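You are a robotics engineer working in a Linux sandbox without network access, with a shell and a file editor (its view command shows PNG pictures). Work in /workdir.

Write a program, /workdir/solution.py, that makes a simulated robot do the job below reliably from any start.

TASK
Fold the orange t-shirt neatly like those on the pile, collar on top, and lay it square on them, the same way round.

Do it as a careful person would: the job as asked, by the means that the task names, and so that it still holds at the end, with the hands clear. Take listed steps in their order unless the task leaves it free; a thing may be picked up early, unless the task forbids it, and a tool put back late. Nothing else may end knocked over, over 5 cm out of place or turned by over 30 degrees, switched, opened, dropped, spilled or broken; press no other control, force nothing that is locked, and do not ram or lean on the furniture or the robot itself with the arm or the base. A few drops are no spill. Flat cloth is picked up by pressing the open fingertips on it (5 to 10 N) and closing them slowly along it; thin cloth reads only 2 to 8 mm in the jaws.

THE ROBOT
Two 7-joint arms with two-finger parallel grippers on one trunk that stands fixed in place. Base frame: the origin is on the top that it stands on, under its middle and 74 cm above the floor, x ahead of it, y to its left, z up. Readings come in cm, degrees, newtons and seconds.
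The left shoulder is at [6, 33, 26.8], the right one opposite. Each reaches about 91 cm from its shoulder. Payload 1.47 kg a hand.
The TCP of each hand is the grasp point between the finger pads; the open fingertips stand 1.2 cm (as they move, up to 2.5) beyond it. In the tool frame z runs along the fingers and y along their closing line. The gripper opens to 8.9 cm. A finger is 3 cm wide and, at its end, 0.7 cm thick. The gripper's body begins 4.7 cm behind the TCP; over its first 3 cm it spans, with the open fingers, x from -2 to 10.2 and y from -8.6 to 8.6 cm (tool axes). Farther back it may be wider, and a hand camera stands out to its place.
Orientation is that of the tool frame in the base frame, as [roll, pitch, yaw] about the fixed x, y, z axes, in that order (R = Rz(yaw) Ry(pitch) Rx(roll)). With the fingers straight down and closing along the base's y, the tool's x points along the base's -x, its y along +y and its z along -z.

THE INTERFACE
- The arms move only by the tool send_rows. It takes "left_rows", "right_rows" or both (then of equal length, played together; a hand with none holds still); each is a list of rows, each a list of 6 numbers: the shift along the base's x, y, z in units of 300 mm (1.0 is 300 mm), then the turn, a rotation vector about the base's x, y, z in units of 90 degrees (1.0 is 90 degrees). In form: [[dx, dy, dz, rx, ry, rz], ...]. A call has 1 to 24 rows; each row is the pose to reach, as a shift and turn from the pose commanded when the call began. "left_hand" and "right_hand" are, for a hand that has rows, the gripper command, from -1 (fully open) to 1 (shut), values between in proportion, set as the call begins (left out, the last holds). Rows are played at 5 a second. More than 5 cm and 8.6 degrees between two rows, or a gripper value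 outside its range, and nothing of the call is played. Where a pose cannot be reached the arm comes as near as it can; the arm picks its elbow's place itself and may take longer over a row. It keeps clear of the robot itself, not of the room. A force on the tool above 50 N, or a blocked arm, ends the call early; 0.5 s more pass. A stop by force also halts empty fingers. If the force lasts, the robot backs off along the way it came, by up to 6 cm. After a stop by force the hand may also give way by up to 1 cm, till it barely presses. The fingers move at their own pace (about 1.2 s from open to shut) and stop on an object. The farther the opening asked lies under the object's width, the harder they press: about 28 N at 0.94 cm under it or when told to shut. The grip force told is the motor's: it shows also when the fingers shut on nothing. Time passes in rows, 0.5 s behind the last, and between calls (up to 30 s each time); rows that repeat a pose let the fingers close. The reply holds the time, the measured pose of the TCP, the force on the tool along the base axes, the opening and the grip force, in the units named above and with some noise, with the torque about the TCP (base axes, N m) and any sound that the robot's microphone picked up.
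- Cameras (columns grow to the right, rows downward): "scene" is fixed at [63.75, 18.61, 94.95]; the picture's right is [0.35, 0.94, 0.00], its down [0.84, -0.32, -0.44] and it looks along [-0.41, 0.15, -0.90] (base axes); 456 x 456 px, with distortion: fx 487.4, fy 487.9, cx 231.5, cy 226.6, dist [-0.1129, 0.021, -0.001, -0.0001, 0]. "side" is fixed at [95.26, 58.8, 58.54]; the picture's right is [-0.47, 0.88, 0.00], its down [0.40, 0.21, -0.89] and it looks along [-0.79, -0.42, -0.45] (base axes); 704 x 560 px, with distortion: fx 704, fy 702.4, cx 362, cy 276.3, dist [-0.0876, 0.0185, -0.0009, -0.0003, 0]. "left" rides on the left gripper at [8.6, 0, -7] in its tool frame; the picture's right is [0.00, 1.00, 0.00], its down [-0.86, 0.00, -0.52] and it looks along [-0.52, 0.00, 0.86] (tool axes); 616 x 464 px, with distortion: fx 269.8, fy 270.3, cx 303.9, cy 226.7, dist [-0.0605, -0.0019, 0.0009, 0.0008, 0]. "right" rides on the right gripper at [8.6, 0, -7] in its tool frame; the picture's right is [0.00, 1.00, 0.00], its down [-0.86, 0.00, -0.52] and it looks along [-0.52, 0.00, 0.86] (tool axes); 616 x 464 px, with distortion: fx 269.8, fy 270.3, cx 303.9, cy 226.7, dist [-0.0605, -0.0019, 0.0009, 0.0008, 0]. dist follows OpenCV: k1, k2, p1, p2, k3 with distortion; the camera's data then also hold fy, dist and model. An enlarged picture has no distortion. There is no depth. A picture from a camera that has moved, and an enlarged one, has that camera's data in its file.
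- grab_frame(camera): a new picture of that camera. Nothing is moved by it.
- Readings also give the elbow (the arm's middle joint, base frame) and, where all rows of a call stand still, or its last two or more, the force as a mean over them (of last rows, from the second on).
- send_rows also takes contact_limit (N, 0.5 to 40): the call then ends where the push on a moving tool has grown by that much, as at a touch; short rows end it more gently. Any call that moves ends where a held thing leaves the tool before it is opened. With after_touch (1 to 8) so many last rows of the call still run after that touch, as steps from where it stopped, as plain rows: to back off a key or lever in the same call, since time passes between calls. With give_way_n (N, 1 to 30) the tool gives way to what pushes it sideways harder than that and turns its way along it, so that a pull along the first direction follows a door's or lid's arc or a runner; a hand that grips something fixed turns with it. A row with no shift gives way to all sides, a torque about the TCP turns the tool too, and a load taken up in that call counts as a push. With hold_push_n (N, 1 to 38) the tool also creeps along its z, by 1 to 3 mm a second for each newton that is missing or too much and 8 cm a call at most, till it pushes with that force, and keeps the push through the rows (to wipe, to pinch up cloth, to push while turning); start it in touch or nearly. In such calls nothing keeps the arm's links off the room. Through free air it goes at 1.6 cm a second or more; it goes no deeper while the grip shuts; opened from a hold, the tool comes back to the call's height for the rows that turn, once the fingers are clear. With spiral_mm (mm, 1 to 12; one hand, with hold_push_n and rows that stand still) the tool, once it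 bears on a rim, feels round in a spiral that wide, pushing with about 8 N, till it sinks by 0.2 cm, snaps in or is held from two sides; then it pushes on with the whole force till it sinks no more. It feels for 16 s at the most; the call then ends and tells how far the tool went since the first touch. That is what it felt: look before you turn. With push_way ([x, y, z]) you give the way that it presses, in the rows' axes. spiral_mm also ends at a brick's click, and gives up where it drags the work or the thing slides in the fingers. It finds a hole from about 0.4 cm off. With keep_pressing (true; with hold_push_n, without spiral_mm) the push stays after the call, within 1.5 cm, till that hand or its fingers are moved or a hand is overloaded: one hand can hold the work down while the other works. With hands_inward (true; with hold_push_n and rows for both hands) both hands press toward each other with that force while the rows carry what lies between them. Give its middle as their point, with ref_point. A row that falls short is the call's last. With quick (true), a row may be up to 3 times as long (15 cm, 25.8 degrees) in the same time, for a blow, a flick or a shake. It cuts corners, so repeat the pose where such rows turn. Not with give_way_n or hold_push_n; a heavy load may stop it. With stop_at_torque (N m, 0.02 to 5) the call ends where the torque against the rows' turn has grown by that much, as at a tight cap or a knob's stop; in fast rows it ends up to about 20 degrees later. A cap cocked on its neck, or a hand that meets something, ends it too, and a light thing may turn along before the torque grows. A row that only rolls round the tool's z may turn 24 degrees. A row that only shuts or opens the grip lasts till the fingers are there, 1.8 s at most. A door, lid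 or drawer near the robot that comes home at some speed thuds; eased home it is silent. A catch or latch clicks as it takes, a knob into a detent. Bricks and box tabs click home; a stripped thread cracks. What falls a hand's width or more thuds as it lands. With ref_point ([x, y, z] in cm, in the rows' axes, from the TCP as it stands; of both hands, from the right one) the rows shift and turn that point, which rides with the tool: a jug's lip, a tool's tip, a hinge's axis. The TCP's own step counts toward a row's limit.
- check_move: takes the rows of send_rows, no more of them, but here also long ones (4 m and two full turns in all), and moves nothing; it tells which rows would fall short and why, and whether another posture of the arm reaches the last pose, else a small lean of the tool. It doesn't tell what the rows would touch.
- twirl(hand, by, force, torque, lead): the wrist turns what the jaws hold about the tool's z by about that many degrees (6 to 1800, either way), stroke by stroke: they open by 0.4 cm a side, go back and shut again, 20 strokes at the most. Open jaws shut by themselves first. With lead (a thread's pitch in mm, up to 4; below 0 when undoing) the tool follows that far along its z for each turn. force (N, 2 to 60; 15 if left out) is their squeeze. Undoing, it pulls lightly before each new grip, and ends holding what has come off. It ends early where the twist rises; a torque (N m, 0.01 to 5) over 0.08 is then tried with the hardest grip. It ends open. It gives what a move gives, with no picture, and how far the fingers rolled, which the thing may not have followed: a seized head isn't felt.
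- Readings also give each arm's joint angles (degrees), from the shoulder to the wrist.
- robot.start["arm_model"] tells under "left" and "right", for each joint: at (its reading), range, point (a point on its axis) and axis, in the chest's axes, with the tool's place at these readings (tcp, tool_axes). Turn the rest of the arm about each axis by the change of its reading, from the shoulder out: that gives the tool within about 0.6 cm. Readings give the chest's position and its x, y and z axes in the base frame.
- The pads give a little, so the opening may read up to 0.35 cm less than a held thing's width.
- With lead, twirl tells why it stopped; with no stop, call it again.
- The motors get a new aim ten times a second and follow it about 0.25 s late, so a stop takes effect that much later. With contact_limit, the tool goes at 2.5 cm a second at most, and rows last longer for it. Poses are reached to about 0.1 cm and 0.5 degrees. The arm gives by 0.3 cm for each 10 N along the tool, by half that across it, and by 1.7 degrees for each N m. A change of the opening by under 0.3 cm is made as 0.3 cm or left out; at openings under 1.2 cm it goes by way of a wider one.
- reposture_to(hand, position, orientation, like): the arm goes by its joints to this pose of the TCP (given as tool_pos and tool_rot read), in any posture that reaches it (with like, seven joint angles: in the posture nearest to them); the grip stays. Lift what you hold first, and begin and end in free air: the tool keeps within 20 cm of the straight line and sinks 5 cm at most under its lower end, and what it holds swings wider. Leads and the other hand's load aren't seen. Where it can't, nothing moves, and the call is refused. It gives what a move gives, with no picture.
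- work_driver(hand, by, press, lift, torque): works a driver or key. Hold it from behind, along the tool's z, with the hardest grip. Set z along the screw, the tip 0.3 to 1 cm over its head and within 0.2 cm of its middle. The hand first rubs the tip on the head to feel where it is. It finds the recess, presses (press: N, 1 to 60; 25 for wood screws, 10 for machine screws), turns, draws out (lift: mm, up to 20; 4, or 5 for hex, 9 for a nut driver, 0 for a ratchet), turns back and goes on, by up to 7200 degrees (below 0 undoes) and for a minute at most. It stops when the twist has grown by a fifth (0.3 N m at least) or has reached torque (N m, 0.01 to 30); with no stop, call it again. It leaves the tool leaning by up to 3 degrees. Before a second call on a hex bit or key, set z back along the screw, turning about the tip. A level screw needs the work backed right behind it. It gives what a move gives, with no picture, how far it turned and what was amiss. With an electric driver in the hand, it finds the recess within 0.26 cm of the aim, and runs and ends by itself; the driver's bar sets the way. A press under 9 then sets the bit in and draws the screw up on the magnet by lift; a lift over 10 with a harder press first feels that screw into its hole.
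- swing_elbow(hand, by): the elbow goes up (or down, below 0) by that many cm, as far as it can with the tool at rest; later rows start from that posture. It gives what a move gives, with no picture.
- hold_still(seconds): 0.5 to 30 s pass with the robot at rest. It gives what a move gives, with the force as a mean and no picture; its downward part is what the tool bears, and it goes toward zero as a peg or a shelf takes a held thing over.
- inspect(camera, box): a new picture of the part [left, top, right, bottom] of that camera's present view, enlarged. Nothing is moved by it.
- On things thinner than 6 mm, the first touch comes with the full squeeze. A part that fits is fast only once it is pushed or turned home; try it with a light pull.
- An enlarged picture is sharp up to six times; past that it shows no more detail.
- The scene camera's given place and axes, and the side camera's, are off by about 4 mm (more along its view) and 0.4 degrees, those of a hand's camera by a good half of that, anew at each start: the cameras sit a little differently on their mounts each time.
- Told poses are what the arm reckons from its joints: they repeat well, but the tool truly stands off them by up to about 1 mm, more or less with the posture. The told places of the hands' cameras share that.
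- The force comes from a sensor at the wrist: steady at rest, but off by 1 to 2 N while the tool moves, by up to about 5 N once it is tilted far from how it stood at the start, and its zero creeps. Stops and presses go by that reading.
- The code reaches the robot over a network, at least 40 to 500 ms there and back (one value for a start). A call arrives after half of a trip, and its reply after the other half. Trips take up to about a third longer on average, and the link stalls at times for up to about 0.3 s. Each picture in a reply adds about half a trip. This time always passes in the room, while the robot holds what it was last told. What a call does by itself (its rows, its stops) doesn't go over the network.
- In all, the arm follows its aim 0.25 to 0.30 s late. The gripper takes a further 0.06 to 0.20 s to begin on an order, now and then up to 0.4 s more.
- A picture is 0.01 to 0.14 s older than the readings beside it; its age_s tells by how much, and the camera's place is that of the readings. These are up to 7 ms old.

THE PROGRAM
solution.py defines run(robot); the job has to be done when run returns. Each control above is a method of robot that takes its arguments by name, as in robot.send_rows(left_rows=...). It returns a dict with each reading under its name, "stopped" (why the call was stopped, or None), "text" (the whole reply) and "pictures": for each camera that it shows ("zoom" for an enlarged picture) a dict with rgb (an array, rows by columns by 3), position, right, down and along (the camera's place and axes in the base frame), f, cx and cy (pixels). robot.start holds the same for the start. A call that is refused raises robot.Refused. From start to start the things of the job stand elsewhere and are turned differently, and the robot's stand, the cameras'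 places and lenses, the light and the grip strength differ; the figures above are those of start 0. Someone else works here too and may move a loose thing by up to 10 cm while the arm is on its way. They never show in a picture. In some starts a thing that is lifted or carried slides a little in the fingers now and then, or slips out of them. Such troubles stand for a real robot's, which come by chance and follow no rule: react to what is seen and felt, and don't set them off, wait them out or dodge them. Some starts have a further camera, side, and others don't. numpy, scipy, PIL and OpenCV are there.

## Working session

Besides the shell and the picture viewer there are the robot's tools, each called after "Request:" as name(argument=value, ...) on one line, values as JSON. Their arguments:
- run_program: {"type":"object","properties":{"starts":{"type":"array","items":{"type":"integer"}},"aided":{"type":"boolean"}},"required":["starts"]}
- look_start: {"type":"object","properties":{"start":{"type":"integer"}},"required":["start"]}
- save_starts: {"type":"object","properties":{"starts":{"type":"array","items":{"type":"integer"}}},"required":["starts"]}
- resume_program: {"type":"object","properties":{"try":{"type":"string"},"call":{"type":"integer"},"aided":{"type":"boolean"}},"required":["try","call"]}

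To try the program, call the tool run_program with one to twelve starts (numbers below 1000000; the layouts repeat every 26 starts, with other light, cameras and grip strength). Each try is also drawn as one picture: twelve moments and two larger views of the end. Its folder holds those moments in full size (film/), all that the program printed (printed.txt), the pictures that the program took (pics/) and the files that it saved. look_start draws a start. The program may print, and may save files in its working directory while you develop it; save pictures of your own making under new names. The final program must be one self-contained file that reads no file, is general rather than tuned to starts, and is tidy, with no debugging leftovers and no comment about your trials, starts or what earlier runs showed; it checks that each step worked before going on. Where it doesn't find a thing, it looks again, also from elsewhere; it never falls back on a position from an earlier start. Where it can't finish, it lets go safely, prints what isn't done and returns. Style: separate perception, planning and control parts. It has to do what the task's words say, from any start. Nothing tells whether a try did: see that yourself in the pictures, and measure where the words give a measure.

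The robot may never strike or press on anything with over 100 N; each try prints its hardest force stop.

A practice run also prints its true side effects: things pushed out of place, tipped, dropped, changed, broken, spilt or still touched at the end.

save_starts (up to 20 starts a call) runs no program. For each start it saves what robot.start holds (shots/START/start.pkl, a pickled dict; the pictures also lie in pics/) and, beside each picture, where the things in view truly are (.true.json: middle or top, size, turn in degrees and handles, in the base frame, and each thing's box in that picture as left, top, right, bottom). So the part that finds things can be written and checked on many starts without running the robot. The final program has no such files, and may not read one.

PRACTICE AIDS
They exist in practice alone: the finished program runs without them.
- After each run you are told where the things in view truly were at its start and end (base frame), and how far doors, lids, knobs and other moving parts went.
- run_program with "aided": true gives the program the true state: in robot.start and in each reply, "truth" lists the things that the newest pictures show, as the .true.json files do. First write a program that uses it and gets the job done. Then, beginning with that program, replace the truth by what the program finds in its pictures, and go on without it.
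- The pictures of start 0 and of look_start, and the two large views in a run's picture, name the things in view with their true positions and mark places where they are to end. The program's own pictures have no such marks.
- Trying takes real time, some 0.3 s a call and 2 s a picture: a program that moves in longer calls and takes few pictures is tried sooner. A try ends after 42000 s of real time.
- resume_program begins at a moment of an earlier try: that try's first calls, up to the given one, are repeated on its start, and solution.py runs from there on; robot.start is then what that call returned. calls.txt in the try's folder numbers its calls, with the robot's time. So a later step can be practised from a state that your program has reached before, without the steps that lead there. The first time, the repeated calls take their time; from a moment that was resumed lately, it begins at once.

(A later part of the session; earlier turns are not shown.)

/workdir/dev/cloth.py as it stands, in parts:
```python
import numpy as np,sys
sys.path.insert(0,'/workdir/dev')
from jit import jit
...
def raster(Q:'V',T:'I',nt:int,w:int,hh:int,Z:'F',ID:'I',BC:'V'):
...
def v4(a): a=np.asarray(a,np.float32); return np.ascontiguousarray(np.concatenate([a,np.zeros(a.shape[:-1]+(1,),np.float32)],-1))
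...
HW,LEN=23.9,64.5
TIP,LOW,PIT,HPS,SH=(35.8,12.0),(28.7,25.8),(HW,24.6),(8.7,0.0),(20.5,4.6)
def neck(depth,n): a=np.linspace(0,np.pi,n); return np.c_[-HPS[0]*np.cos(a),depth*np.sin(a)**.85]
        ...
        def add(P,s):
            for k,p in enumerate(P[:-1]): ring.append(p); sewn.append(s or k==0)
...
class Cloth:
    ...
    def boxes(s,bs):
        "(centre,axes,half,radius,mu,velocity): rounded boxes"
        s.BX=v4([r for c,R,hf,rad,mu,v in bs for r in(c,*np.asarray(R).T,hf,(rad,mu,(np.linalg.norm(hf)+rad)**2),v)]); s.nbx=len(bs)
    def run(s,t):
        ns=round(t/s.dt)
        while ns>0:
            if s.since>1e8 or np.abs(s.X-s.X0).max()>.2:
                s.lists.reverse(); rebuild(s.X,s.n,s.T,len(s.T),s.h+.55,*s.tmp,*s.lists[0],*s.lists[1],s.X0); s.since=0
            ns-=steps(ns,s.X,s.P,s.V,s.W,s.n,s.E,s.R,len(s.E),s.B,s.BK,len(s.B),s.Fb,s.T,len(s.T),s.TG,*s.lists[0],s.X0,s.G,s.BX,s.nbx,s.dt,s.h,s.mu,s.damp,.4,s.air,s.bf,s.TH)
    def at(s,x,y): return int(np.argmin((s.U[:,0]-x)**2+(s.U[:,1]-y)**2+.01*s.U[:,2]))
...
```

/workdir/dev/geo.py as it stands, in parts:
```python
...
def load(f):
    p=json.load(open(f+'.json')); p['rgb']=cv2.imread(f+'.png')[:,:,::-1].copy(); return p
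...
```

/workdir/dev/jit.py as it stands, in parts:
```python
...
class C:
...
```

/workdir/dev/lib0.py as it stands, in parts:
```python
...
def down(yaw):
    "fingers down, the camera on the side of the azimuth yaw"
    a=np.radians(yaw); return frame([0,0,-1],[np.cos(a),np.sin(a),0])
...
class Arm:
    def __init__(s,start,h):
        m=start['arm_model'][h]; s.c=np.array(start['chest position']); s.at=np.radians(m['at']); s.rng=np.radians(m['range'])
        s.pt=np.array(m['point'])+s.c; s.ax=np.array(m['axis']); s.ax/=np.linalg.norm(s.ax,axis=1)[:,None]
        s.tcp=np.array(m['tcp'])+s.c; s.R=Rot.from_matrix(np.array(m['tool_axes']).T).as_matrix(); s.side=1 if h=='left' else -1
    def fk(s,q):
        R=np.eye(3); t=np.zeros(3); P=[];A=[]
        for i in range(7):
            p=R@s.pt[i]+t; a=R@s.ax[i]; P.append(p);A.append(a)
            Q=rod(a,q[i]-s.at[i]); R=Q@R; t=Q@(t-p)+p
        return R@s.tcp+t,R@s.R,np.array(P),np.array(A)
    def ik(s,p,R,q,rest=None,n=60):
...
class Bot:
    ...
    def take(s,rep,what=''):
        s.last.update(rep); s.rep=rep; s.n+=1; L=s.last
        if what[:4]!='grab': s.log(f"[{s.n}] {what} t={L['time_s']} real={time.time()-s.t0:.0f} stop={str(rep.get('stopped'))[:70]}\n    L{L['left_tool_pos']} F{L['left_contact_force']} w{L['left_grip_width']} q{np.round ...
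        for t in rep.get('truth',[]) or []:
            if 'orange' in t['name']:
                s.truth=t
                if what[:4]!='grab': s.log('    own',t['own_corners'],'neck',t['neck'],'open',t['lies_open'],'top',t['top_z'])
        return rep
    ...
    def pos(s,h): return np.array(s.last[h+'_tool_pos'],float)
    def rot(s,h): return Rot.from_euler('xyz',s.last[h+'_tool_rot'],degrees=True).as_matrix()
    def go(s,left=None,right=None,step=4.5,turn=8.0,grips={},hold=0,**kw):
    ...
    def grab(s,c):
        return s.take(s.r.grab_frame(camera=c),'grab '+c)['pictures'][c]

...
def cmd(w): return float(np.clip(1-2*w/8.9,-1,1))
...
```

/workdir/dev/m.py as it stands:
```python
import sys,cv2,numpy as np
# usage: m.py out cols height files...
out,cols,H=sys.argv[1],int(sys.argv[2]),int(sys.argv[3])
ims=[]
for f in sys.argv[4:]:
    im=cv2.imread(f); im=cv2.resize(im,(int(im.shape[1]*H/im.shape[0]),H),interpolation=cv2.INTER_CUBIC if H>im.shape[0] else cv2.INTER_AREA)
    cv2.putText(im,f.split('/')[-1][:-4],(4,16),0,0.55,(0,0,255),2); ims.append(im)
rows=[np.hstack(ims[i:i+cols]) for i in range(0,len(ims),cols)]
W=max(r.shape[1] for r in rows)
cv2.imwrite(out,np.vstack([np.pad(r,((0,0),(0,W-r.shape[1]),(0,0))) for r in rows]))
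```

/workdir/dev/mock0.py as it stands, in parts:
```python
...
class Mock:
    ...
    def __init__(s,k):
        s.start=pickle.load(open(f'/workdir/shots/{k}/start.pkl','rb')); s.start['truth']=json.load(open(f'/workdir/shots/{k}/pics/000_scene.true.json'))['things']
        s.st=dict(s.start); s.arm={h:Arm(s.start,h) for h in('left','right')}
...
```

View /workdir/out/a.png

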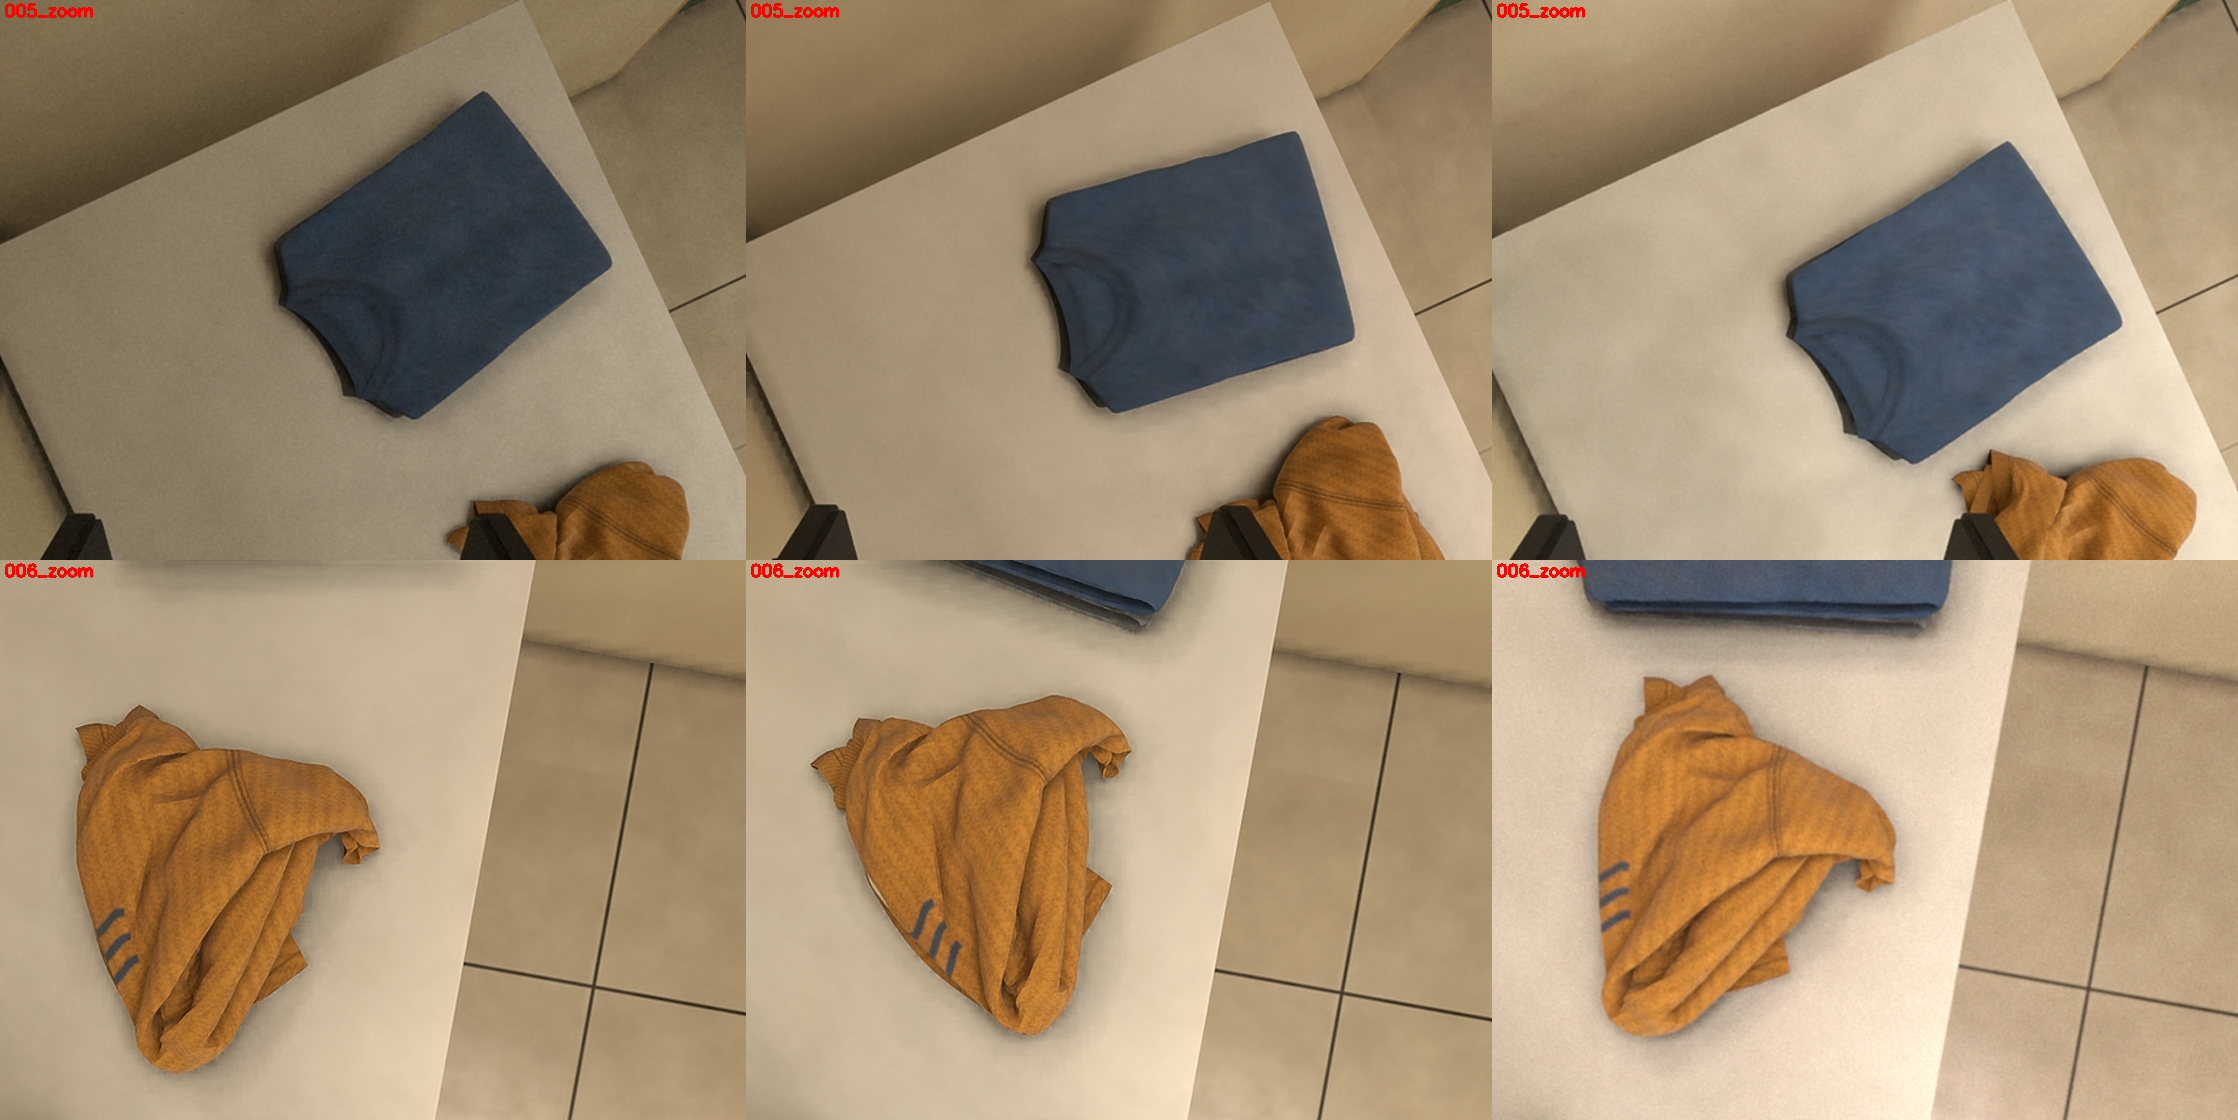

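```bash
cd /workdir; cat > dev/world.py <<'E'
"""Local stand-in for the robot: own cloth model, kinematic arms, simple pictures."""
import sys,pickle,json,glob,os,time,numpy as np,cv2
sys.path.insert(0,'/workdir/dev')
from cloth import *
from kin import Arm,Rot
S2=2**.5
EU,EV,EZ=np.array([1,-1,0])/S2,np.array([1,1,0])/S2,np.array([0,0,1.])
TAB=np.stack([EU,EV,EZ],1)
def UV(u,v,z=0): return u*EU+v*EV+z*EZ
def ext(w): return 2.5-1.3*(w/8.9)**2
def rz(a): return Rot.from_euler('z',a,degrees=True).as_matrix()
def texture():
    s=10; T=[]
    P=lambda p:np.round((np.array(p,float)+[40,2])*s).astype(np.int32)
    for layer in(1,-1):
        im=np.full((70*s,80*s,3),(205,125,45),np.uint8); d=(150,88,30)
        for m in(1,-1):
            M=lambda p:(m*p[0],p[1])
            cv2.line(im,P(M(SH)),P(M(PIT)),d,4); cv2.line(im,P(M((TIP[0]-1.8,TIP[1]-.8))),P(M((LOW[0]-1.8,LOW[1]-.6))),d,3)
        cv2.line(im,P((-HW,LEN-2)),P((HW,LEN-2)),d,3); cv2.polylines(im,[P(neck(7.5 if layer>0 else 2.2,20)*1.15+[0,.6])],False,d,5)
        if layer>0:
            cv2.circle(im,P((0,20.7)),31,(230,215,170),-1)
            for y in(25.5,27.7,29.9): x=np.linspace(-7,7,40); cv2.polylines(im,[P(np.c_[x,y+.5*np.sin(x*1.4)])],False,(70,80,100),7)
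        T.append(im)
    return np.array(T)
TEX=texture()
def boxmesh(c,R,h):
    V=np.array([[x,y,z] for x in(-1,1) for y in(-1,1) for z in(-1,1)])*h@np.asarray(R).T+c
    return V,np.array([[0,1,3],[0,3,2],[4,6,7],[4,7,5],[0,4,5],[0,5,1],[2,3,7],[2,7,6],[0,2,6],[0,6,4],[1,5,7],[1,7,3]])
def tube(a,b,r,n=10):
    d=(b-a)/(np.linalg.norm(b-a)+1e-9); e=np.cross(d,[.3,.5,.81]); e/=np.linalg.norm(e)+1e-9; f=np.cross(d,e); t=np.arange(n)*2*np.pi/n; ring=r*(np.outer(np.cos(t),e)+np.outer(np.sin(t),f))
    V=np.vstack([a+ring,b+ring,a-d*r*.5,b+d*r*.5]); i=np.arange(n); j=(i+1)%n
    return V,np.vstack([np.c_[i,j,i+n],np.c_[j,j+n,i+n],np.c_[i,j,i*0+2*n],np.c_[i+n,j+n,i*0+2*n+1]])
def gridmesh(u0,u1,v0,v1,z,st=8):
    us=np.linspace(u0,u1,int((u1-u0)/st)+2); vs=np.linspace(v0,v1,int((v1-v0)/st)+2); V=np.array([UV(u,v,z) for u in us for v in vs]); m=len(vs)
    i=np.array([a*m+b for a in range(len(us)-1) for b in range(m-1)]); return V,np.vstack([np.c_[i,i+1,i+m],np.c_[i+1,i+m+1,i+m]])
class Hand: pass
class Sim:
    class Refused(Exception): pass
    def __init__(s,k=0,mut=.6,mup=.7,net=.2,arms=True,quiet=False,**cl):
        s.k=k; s.start=pickle.load(open(f'/workdir/shots/{k}/start.pkl','rb')); s.c=Cloth(**cl); s.t=0; s.net=net; s.mut,s.mup=mut,mup; s.film=[]; s.arms=arms; s.quiet=quiet; s.every=0; s.nextf=0; s.warned=set()
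        th=[t for f in glob.glob(f'/workdir/shots/{k}/pics/*.true.json') for t in json.load(open(f))['things']]
        s.pile=([t for t in th if 'folded' in t['name'] and t['centre'][2]>2] or [dict(name='folded t-shirt',centre=[60,48,2.9],yaw=45.,size=[28.6,37.2,2])])[0]; s.heap=[t for t in th if 'orange' in t['name']][0]
        s.pc=np.array([*s.pile['centre'][:2],0.]); s.pR=rz(s.pile['yaw']); s.H={}; s.cams={n:{a:b for a,b in p.items() if a!='rgb'} for n,p in s.start['pictures'].items()}
        for h in('left','right'):
            H=s.H[h]=Hand(); H.arm=Arm(s.start,h); H.q=np.radians(s.start[h+'_joint angles']); H.p=np.array(s.start[h+'_tool_pos'],float); H.R=Rot.from_euler('xyz',s.start[h+'_tool_rot'],degrees=True).as_matrix()
            H.cp,H.cR=H.p.copy(),H.R.copy(); H.w=H.cw=8.9; H.pin=None; H.wait=0; H.P=H.arm.fk(H.q)[2]; H.touch=0
    # ---- states
    def flat(s,collar,az,up=1):
        "collar: place of the pattern origin; az: direction hem->collar"
        U=s.c.U; e=np.array([np.cos(np.radians(az)),np.sin(np.radians(az)),0]); r=np.cross(e,EZ)*up
        s.c.X[:,:3]=collar+np.outer(U[:,0],r)-np.outer(U[:,1],e)+np.outer(.4+.12*U[:,2]*up,EZ); s.c.V[:]=0; s.c.since=1e9
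    def pt(s,x,y): return s.c.X[s.c.at(x,y),:3].astype(float)
    def put(s,h,p,R,w=None):
        H=s.H[h]; H.p=H.cp=np.array(p,float); H.R=H.cR=R.copy(); a=H.arm; az=np.arctan2(p[1]-a.pt[0][1],p[0]-a.pt[0][0]); rest=np.array([-a.side*az,0,0,1.6,0,1.4,0]); H.q,_,_,H.P=a.ik(H.p,R,rest,rest)
        if w is not None: H.w=H.cw=w
    # ---- physics
    def colliders(s):
        Z=np.zeros(3); I=np.eye(3)
        B=[(UV(-4.5,40,-2),TAB,(40.2,67.7,1.7),.42,s.mut,Z),(s.pc+[0,0,1.2],s.pR,(13,17.3,1.4),1.42,s.mup,Z),(UV(0,0,0),I,(0,0,4),5.5,.3,Z),(UV(0,0,40),I,(0,0,40),2,.3,Z),((6,33,10),I,(0,0,22),5.5,.3,Z),((6,-33,10),I,(0,0,22),5.5,.3,Z),((0,0,-80),I,(300,300,3),3,.6,Z)]
        for H in s.H.values(): B.append((H.p-H.R[:,2]*17,H.R,(0.5,2.5,7),4,.2,H.v))
        return B
    def close_on(s,H):
        X=s.c.X[:,:3]; L=(X-H.p)@H.R; e=ext(H.w); m=(np.abs(L[:,0])<1.9)&(np.abs(L[:,1])<H.w/2+.5)&(L[:,2]>-2.5)&(L[:,2]<e+1.0)&(s.c.W>0)
        if m.sum()<1 or (L[m,2]<e+.35).sum()<1: return
        i=np.where(m)[0]; ysp=np.ptp(L[i,1]); zsp=np.ptp(L[i,2]); H.pin=i; H.w0=H.w; H.L0=L[i].copy(); s.c.W[i]=0
        n=H.R[2]; low=np.array([ (X[i][np.hypot(*(L[i,:2]-l[:2]).T)<2.2,2]).min() for l in L[i]]); H.d=np.clip(X[i,2]-low,0,1.2)*.8+.12; H.tent=abs(n[2])>.45
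    def pinned(s,H):
        L=H.L0.copy(); f=np.clip((H.w-.6)/(H.w0-.6),0,1)
        if not H.tent: L[:,1]*=f+(1-f)*.2; return L
        h=H.w0/2+.5; y=L[:,1]; a=h-np.abs(y); co=f; si=np.sqrt(1-f*f); sg=np.clip(y/.4,-1,1); b=min(1,(1-f)*4)
        T=np.c_[L[:,0],y*co+sg*H.d*si,ext(H.w)+.2-(a*si+H.d*co+H.d*si*(1-np.abs(sg)))]
        return L*(1-b)+T*b
    def tick(s,aim,dt=.02):
        for h,H in s.H.items():
            p,R=aim.get(h,(H.cp,H.cR)); k=dt/.13; old=H.p; H.p=H.p+(p-H.p)*k; H.v=(H.p-old)/dt
            if np.abs(R-H.R).max()>1e-5: H.R=Rot.from_rotvec(Rot.from_matrix(R@H.R.T).as_rotvec()*k).as_matrix()@H.R
            H.wait-=dt
            if H.wait<=0 and H.w!=H.cw:
                if H.cw<H.w and H.pin is None and H.w>1.5 and H.cw<1: s.close_on(H)
                lo=.6 if H.pin is not None else 0; w0=H.w; H.w=max(lo,H.w+np.clip(H.cw-H.w,-7.4*dt,7.4*dt))
                if H.pin is not None and H.w>w0 and H.w>1.3: s.c.W[H.pin]=s.c.W0[H.pin]; s.c.V[H.pin]=0; H.pin=None
            if H.pin is not None: s.c.G[H.pin,:3]=np.clip((H.p+s.pinned(H)@H.R.T-s.c.X[H.pin,:3])/dt,-150,150)
        if any(H.pin is not None for H in s.H.values()) or np.abs(s.c.V).max()>.6 or s.t<.3: s.c.boxes(s.colliders()); s.c.run(dt)
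        s.t+=dt
        if s.every and s.t>=s.nextf: s.nextf=s.t+s.every; s.snap()
    def wait(s,t):
        for _ in range(round(t/.02)): s.tick({})
    def warn(s,kind,*a):
        if not s.quiet and (kind,int(s.t/3)) not in s.warned: print(f'  ! t={s.t:.1f}',kind,*a); s.warned.add((kind,int(s.t/3)))
    def body(s,H):
        P=H.P; sh=np.array([*P[0][:2],26.8]); el=P[3]; wr=P[5]; fl=H.p-H.R[:,2]*15
        return [(sh,P[2],6),(P[2],el,5.5),(el,wr,4.5),(wr,P[6],4.5),(P[6],fl,4.5),(fl,H.p-H.R[:,2]*7,5),(H.p-H.R[:,2]*8.5+H.R[:,0]*8.5,H.p-H.R[:,2]*8.5,2.5),(H.p-H.R[:,2]*6,H.p+H.R[:,2]*1,1.6)]
    def check(s):
        pts={}
        for h,H in s.H.items():
            Q=np.array([[*(a+(b-a)*f),r] for a,b,r in s.body(H) for f in(0,.25,.5,.75,1)]); pts[h]=Q
            d=np.hypot(Q[:,0],Q[:,1])-Q[:,3]-np.where(Q[:,2]<16,7,2.5)
            if d.min()<1: s.warn(h+' post',d.min().round(1),d.argmin()//5)
            d=Q[:,:3]@EU+45-Q[:,3]
            if d.min()<1: s.warn(h+' wall',d.min().round(1))
            on=(Q[:-5,:3]@EU<36+Q[:-5,3]); d=np.where(on,Q[:-5,2]-Q[:-5,3],9)
            if d.min()<0: s.warn(h+' table',d.min().round(1),d.argmin()//5)
        A,B=pts['left'],pts['right']; d=np.linalg.norm(A[:,None,:3]-B[None,:,:3],axis=2)-A[:,None,3]-B[None,:,3]
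        if d.min()<2: s.warn('arms',d.min().round(1),np.array(np.unravel_index(d.argmin(),d.shape))//5)
    def reply(s,stopped=None,pictures=None):
        r=dict(stopped=stopped,text='',time_s=round(s.t,1),pictures=pictures or {},truth=s.truth())
        for h,H in s.H.items():
            tip=H.p[2]+min((H.R@[0,y*H.w/2,ext(H.w)])[2] for y in(-1,1)); L=(H.p-s.pc)@s.pR; fl=3.9 if abs(L[0])<14.3 and abs(L[1])<18.6 else 0 if H.p@EU<36 else -99
            X=s.c.X; near=(np.hypot(X[:,0]-H.p[0],X[:,1]-H.p[1])<3)&(s.c.W>0); fl+=.6*near.any()
            r.update({h+'_tool_pos':H.p.round(2).tolist(),h+'_tool_rot':Rot.from_matrix(H.R).as_euler('xyz',degrees=True).round(1).tolist(),h+'_contact_force':[0,0,round(max(0,fl-tip)*25,1)],h+'_torque':[0,0,0],h+'_grip_width':round(float(H.w),2),h+'_finger_force':0,h+'_joint angles':np.degrees(H.q).round(1).tolist(),h+'_elbow':H.P[3].round(2).tolist()})
        return r
    def truth(s):
        X=s.c.X[:,:3].astype(float); r=cv2.boxPoints(cv2.minAreaRect(X[:,:2].astype(np.float32))); f=lambda p:np.round(p,1).tolist()
        return [dict(name='orange t-shirt',centre=f(X.mean(0)),corners=[f(X[np.argmin(np.hypot(*(X[:,:2]-p).T))]) for p in r],top_z=f(X[:,2].max()),own_corners=[f(s.pt(*p)) for p in((-HW,LEN),(HW,LEN),TIP,(-TIP[0],TIP[1]))],lies_open=0,neck=f(s.pt(0,2.2))),s.pile]
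    def begin(s):
        s.wait(.4); s.start=dict(s.start); s.start.update(s.reply()); s.start['pictures']={c:s.picture(c) for c in s.cams}; return s
    def send_rows(s,quick=False,contact_limit=None,hold_push_n=None,**a):
        s.wait(s.net/2); plan={}; stopped=None
        for h,H in s.H.items():
            rows=a.get(h+'_rows')
            if rows is None: continue
            rows=np.array(rows,float); assert 1<=len(rows)<=24; prev=np.zeros(6); L=[(H.cp,H.cR)]; Q=[]; q=H.q
            for r in rows:
                dd=np.linalg.norm((r-prev)[:3])*30; da=np.degrees((Rot.from_rotvec(r[3:]*np.pi/2)*Rot.from_rotvec(prev[3:]*np.pi/2).inv()).magnitude()); prev=r
                if dd>(15 if quick else 5) or da>(25.8 if quick else 8.6): raise s.Refused(f'row too long {dd} {da}')
                p=H.cp+r[:3]*30; R=Rot.from_rotvec(r[3:]*np.pi/2).as_matrix()@H.cR; P=H.P
                if s.arms:
                    q,e,er,P=H.arm.ik(p,R,q,n=10)
                    if e>.5 or er>2: s.warn(h+' short',(TAB.T@p).round(),round(e,1),round(er,1),np.degrees(q).round()); p,R=H.arm.fk(q)[:2]
                L.append((p,R)); Q.append((q,P))
            plan[h]=(L,Q); n=len(rows)
            if a.get(h+'_hand') is not None: H.cw=(1-a[h+'_hand'])/2*8.9; H.wait=.15
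        for i in range(n):
            rv={h:Rot.from_matrix(L[i+1][1]@L[i][1].T).as_rotvec() for h,(L,Q) in plan.items()}
            for k in range(1,11): s.tick({h:(L[i][0]+(L[i+1][0]-L[i][0])*k/10,Rot.from_rotvec(rv[h]*k/10).as_matrix()@L[i][1]) for h,(L,Q) in plan.items()})
            for h,(L,Q) in plan.items(): H=s.H[h]; H.cp,H.cR=L[i+1]; H.q,H.P=Q[i]
            if s.arms: s.check()
        s.wait(.5)
        for _ in range(60):
            if n==1 and any(abs(H.w-max(H.cw,.6*(H.pin is not None)))>.05 for H in s.H.values()): s.wait(.02)
        s.wait(s.net/2); return s.reply(stopped)
    def hold_still(s,seconds): s.wait(seconds); return s.reply()
    def grab_frame(s,camera):
        if camera not in s.cams: raise s.Refused('no camera')
        s.wait(s.net); return s.reply(pictures={camera:s.picture(camera)})
    def inspect(s,camera,box):
        s.wait(s.net); p=s.campose(camera); k=616/(box[2]-box[0]); p.update(f=p['f']*k,fy=p['f']*k,cx=(p['cx']-box[0])*k,cy=(p['cy']-box[1])*k); p['rgb']=s.render(p,616,int((box[3]-box[1])*k),camera); p.pop('dist'); return s.reply(pictures={'zoom':p})
    # ---- pictures
    def campose(s,c):
        p=dict(s.cams[c]); p['dist']=np.zeros(5); p['fy']=p['f']
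        if c in s.H: H=s.H[c]; p.update(position=H.p+H.R@[8.6,0,-7],right=H.R[:,1].copy(),down=H.R@[-.8556,0,-.5176],along=H.R@[-.5176,0,.8556])
        return p
    def picture(s,c):
        p=s.campose(c); p['rgb']=s.render(p,*{'scene':(456,456),'side':(704,560)}.get(c,(616,464)),c); return p
    def render(s,p,w,hh,cam=None,arms=True):
        if not hasattr(s,'fixed'):
            o=np.array([(-14.3,-18.6),(14.3,-18.6),(14.3,15.4),(10.6,16.4),(8.5,18.6),(4,16.8),(0,16.3),(-4,16.8),(-8.5,18.6),(-10.6,16.4),(-14.3,15.4)]); n=len(o); i=np.arange(n); j=(i+1)%n
            V=np.vstack([np.c_[o,np.full(n,3.8)],np.c_[o,np.zeros(n)],[[0,0,3.9]]])@s.pR.T+s.pc
            s.fixed=[(*gridmesh(-45,36,-30,108,0),(200,195,180)),(*gridmesh(-200,300,-200,300,-74,40),(170,150,120)),(V,np.vstack([np.c_[i,j,i*0+2*n],np.c_[i,j,i+n],np.c_[j,j+n,i+n]]),(62,85,115)),(*tube(UV(0,0,0),UV(0,0,5),5.5),(90,90,90)),(*tube(UV(0,0,0),UV(0,0,90),1.8),(50,50,60))]+[(*tube(np.array([6,y,0.]),np.array([6,y,28.]),5.5),(215,210,200)) for y in(33,-33)]
        M=list(s.fixed)
        for h,H in s.H.items():
            for y in(-1,1): M.append((*boxmesh(H.p+H.R@[0,y*(H.w/2+.5),ext(H.w)-3.2],H.R,(1.5,.5,3.2)),(30,30,30))); M.append((*tube(H.p+H.R@[0,y*(H.w/2+1.5),-3.5],H.p+H.R@[0,y*4,-8],1.3),(30,30,30)))
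            if arms and h!=cam: M+=[(*tube(a,b,r),(215,210,200)) for a,b,r in s.body(H)[(0 if s.arms else 5):-1]]
        X=s.c.X[:,:3].astype(float); V=[X]; T=[s.c.T]; C=[np.zeros((len(s.c.T),3))]; n=len(X)
        for v,t,c in M: V.append(v); T.append(t+n); n+=len(v); C.append(np.tile(c,(len(t),1)))
        V=np.vstack(V); T=np.ascontiguousarray(np.vstack(T),np.int32); C=np.vstack(C); d=V-p['position']; z=d@p['along']; z=np.where(z>1,z,-1)
        Q=v4(np.c_[np.clip(p['f']*(d@p['right'])/z+p['cx'],-3e4,3e4),np.clip(p['f']*(d@p['down'])/z+p['cy'],-3e4,3e4),1/z]); Z=np.zeros(w*hh,np.float32); ID=np.full(w*hh,-1,np.int32); BC=np.zeros((w*hh,4),np.float32)
        raster(Q,T,len(T),w,hh,Z,ID,BC); N=np.cross(V[T[:,1]]-V[T[:,0]],V[T[:,2]]-V[T[:,0]]); N/=np.linalg.norm(N,axis=1)[:,None]+1e-9; N*=-np.sign((N*d[T[:,0]]).sum(1))[:,None]
        sh=.55+.5*np.clip(N@np.array([.35,-.3,.88]),-.3,1); col=C[ID]; m=(ID>=0)&(ID<len(s.c.T)); uv=(s.c.U[s.c.T[ID[m]],:2]*BC[m,:3,None]).sum(1)
        col[m]=TEX[(s.c.lay[ID[m]]<0)*1,np.clip((uv[:,1]+2)*10,0,699).astype(int),np.clip((uv[:,0]+40)*10,0,799).astype(int)]
        Zi=(1/np.maximum(Z,1e-3)).reshape(hh,w); ao=np.clip(1-.35*np.clip(Zi-cv2.GaussianBlur(np.minimum(Zi,cv2.erode(Zi,np.ones((7,7)))+4),(0,0),2)-0,0,1),.5,1) if cam is None else np.ones_like(Zi)
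        col=col*(sh[ID]*np.where(m,ao.ravel(),1))[:,None]; col[ID<0]=(150,140,115); return np.clip(col,0,255).astype(np.uint8).reshape(hh,w,3)
    def view(s,eye,at,f,w,h,up=EZ,arms=False):
        a=(at-eye)/np.linalg.norm(at-eye); r=np.cross(a,up); r/=np.linalg.norm(r); return s.render(dict(position=eye,along=a,right=r,down=np.cross(a,r),f=f,cx=w/2,cy=h/2),w,h,arms=arms)
    def snap(s,label='',eye=(120,-10,75),top=True):
        ims=[s.view(UV(*eye),UV(12,45,14),420,400,300)]
        if top: ims.append(s.view(UV(12,48,600),UV(12,48,0),600*3.6,400,300,-EU))
        im=np.vstack(ims); cv2.putText(im,f'{s.t:.1f} {label}',(4,14),0,.5,(0,0,255),1); s.film.append(im)
    def sheet(s,f='/workdir/out/a.png',cols=5): sheet(s.film,f,cols)
    def score(s):
        "edges of the shirt in the pile's frame, as offsets from the pile's edges"
        L=(s.c.X[:,:3]-s.pc)@s.pR; g=np.zeros((600,600),np.uint8)
        for t in np.round(L[s.c.T][:,:,:2]*5+300).astype(np.int32): cv2.fillConvexPoly(g,t,1)
        ys,xs=np.nonzero(g); x,y=(xs-300)/5,(ys-300)/5; (c,(a,b),an)=cv2.minAreaRect(np.c_[x,y].astype(np.float32)); an=(an+45)%90-45
        return dict(x=(round(x.min()+14.3,1),round(x.max()-14.3,1)),y=(round(y.min()+18.6,1),round(y.max()-18.6,1)),size=(round(min(a,b),1),round(max(a,b),1)),ang=round(an,1),fill=round(g.sum()/25/a/b,3),neck=((s.pt(0,2.2)-s.pc)@s.pR).round(1).tolist(),top=round(float(L[:,2].max()),1))
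def sheet(ims,f='/workdir/out/a.png',cols=5):
    ims=list(ims)
    while len(ims)%cols: ims.append(ims[0]*0)
    cv2.imwrite(f,np.vstack([np.hstack(ims[i:i+cols]) for i in range(0,len(ims),cols)])[:,:,::-1])
E
cat > dev/t1.py <<'E'
exec(open('/workdir/dev/lib0.py').read())
from world import Sim,sheet,EU,EV,TIP,HW,LEN
import os,sys; os.chdir('/tmp')
def pinch(b,w=5,z0=.25,**g):
    P=lambda h,z:np.array([g[h][0][0],g[h][0][1],g[h][0][2]+z])
    b.go(**{h:[(P(h,9),g[h][1]),(P(h,ext(w)+z0),g[h][1])] for h in g},step=12,turn=22,quick=True,grips={h:cmd(w) for h in g})
    b.go(**{h:[(P(h,ext(w*f)+z0),g[h][1]) for f in(.8,.5,.2,0)] for h in g},grips={h:1 for h in g})
def release(b,hands,w=5,up=10):
    b.go(**{h:[(b.pos(h),None),(b.pos(h),None),(b.pos(h),None),(b.pos(h)+[0,0,up],None)] for h in hands},grips={h:cmd(w) for h in hands})
G=lambda p:p*[1,1,0]
if __name__=='__main__':
  out=[]
  for c in(1.5,2.0,2.6):
    s=Sim(0,arms=False,c=c); s.pc+=200; s.flat(UV(-5,41),135); s.begin(); b=Bot(s); t=time.time()
    s.flat(UV(-14,41),135); s.wait(.02); s.c.V[:,2]=-1; s.wait(2)
    print(c,[ (round(s.pt(x,LEN)@EU,1),s.pt(x,LEN)[2].round(1)) for x in(-HW,0,HW)])
    pinch(b,left=(G(s.pt(32,12.5)),down(45)),right=(G(s.pt(-33.5,12)),down(45))); s.snap()
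    b.go(left=(UV(41,70,46),None),right=(UV(41,12,46),None),hold=8); s.snap(); print(s.truth()[0]['neck'])
    b.go(left=[(UV(34,70,22),None),(UV(20,73,14),None),(UV(-2,73,5),None)],right=[(UV(34,12,22),None),(UV(20,15,12),None),(UV(-2,15,4),None)]); s.snap()
    release(b,['left','right']); s.snap(); print(time.time()-t,s.t); out+=s.film
  sheet(out,cols=4)
E
time python3 dev/t1.py
```

```text
1.5 [(np.float64(38.0), np.float64(-14.6)), (np.float64(37.4), np.float64(-14.6)), (np.float64(38.1), np.float64(-14.5))]
[58.2, 2.0, 29.4]
15.034698963165283 17.119999999999724
2.0 [(np.float64(38.2), np.float64(-14.5)), (np.float64(37.5), np.float64(-14.6)), (np.float64(38.3), np.float64(-14.4))]
[59.7, 0.6, 28.8]
15.347254037857056 17.119999999999724
2.6 [(np.float64(38.4), np.float64(-14.5)), (np.float64(37.6), np.float64(-14.5)), (np.float64(38.5), np.float64(-14.4))]
[56.5, 3.8, 29.3]
16.692404985427856 17.119999999999724
real	0m51.287s
user	0m51.208s
sys	0m0.157s
```

View /workdir/out/a.png

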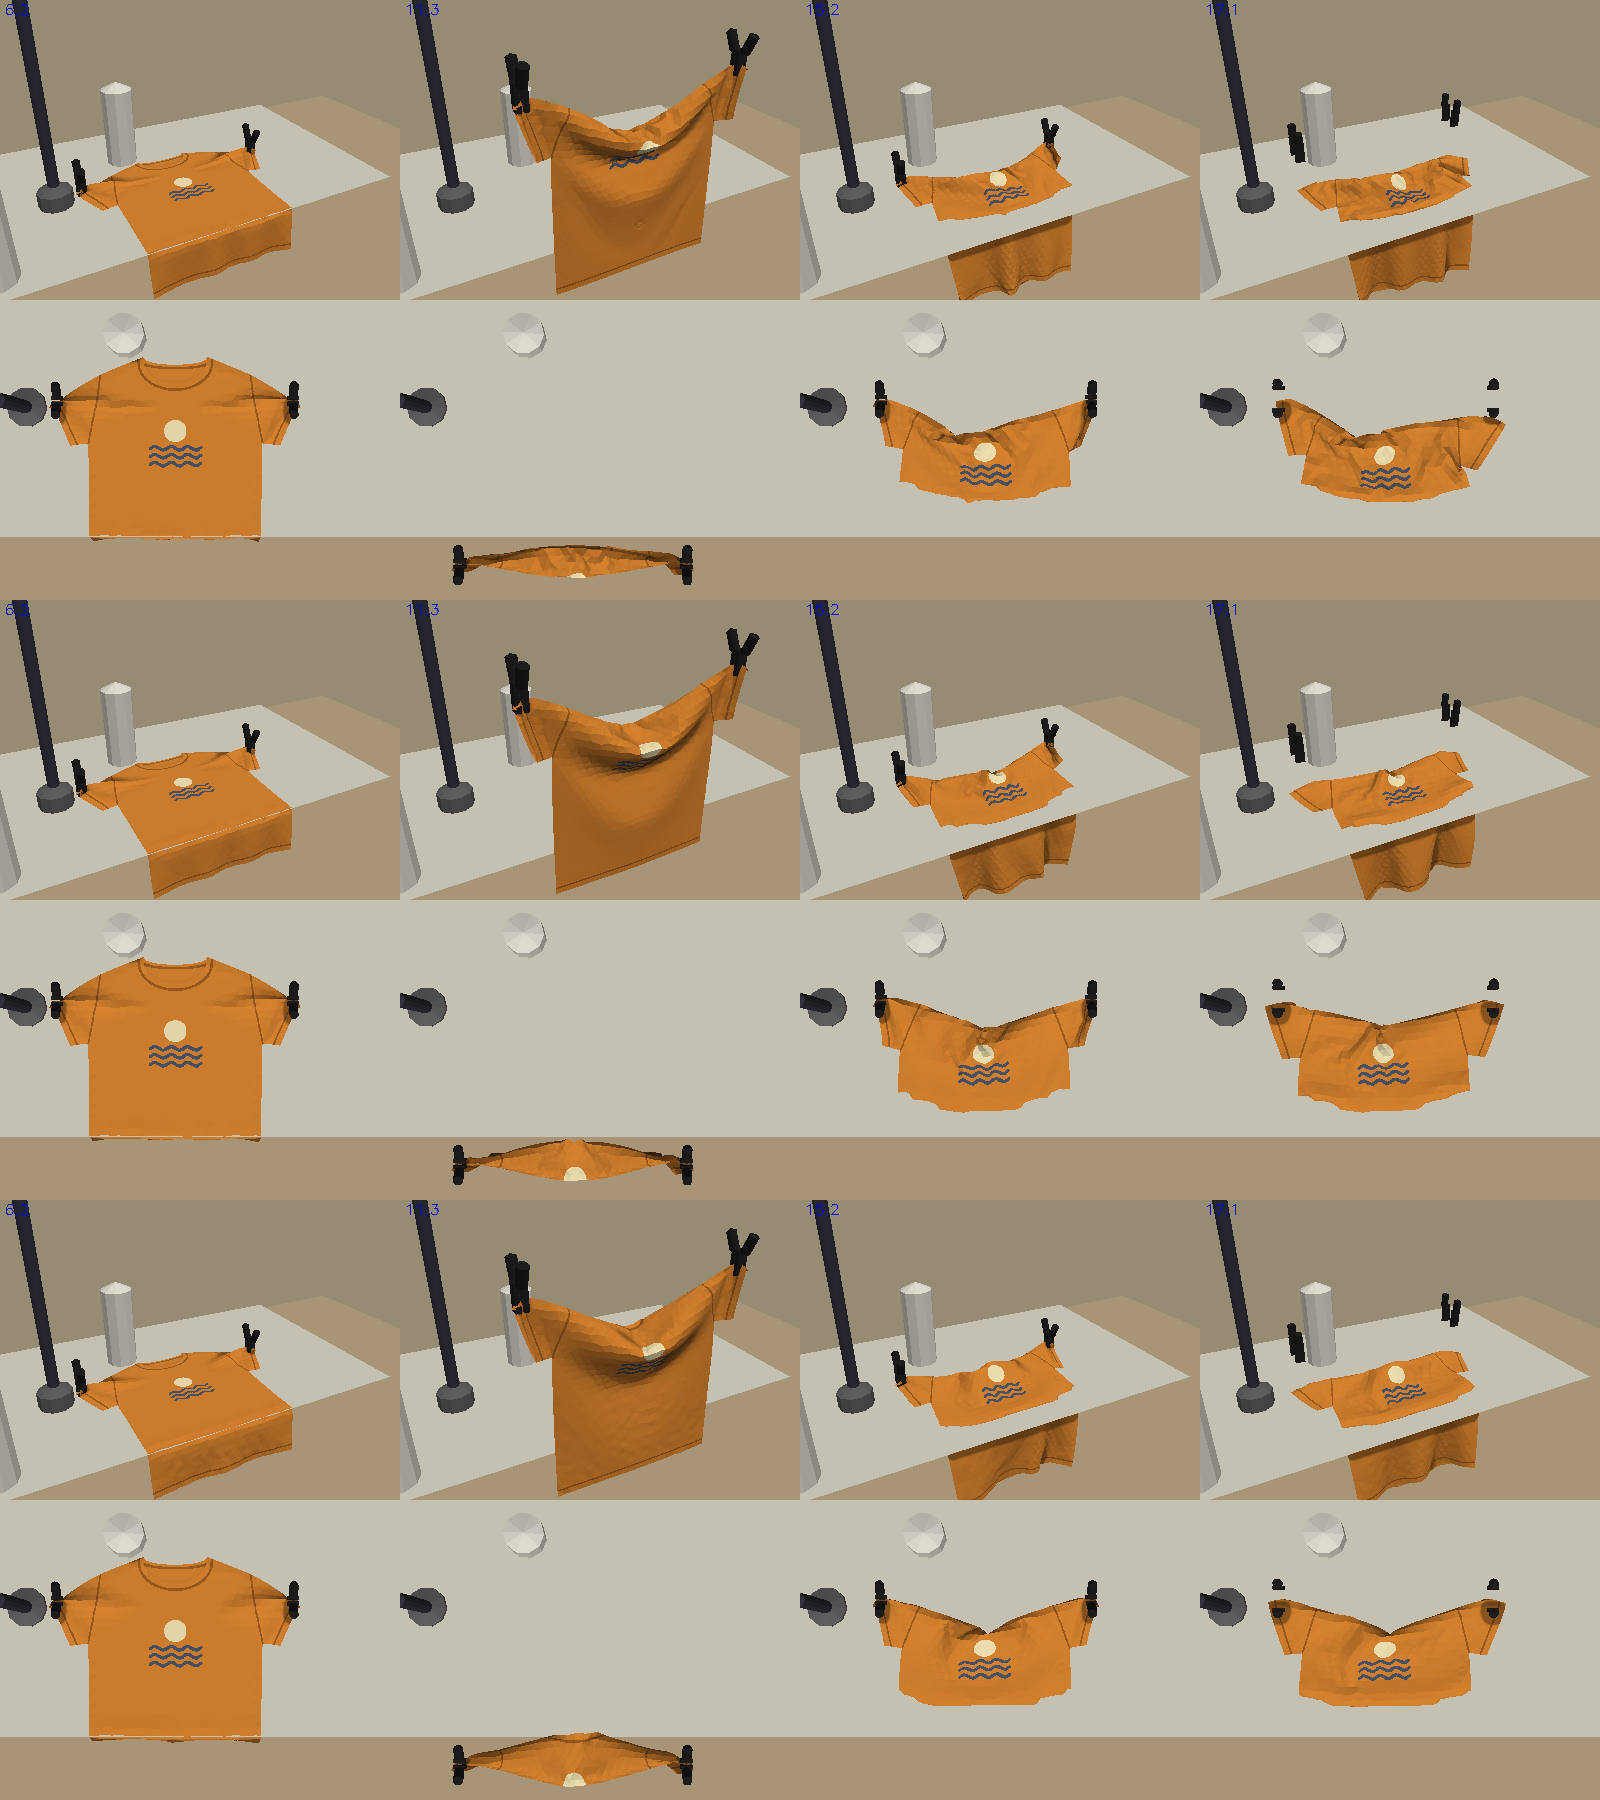

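```bash
cd /workdir; python3 - <<'E'
s=open('dev/world.py').read()
s=s.replace("(UV(-4.5,40,-2),TAB,(40.2,67.7,1.7),.42,s.mut,Z),(s.pc+[0,0,1.2],s.pR,(13,17.3,1.4),1.42,s.mup,Z)","(UV(-4.5,40,-3.5),TAB,(38.9,67,1.12),2.5,s.mut,Z),(s.pc+[0,0,0],s.pR,(12.4,16.7,1.9),2.12,s.mup,Z)")
open('dev/world.py','w').write(s)
s=open('dev/t1.py').read()
s=s.replace("for c in(1.5,2.0,2.6)","for c in(2.0,3.0)")
open('dev/t1.py','w').write(s)
E
time python3 dev/t1.py; python3 dev/m.py out/b.png 3 400 runs/005_start3/pics/022_side.png runs/005_start3/pics/023_scene.png runs/005_start3/pics/027_side.png runs/005_start3/pics/036_left.png runs/005_start3/pics/037_right.png runs/005_start3/film/11*.png
```

```text
2.0 [(np.float64(37.3), np.float64(-14.6)), (np.float64(35.9), np.float64(-14.6)), (np.float64(37.4), np.float64(-14.7))]
[59.7, 0.6, 28.8]
15.94223427772522 17.119999999999724
3.0 [(np.float64(37.4), np.float64(-14.6)), (np.float64(36.4), np.float64(-14.6)), (np.float64(37.4), np.float64(-14.6))]
[58.6, 1.7, 29.4]
15.293626546859741 17.119999999999724
real	0m33.917s
user	0m33.894s
sys	0m0.135s
```

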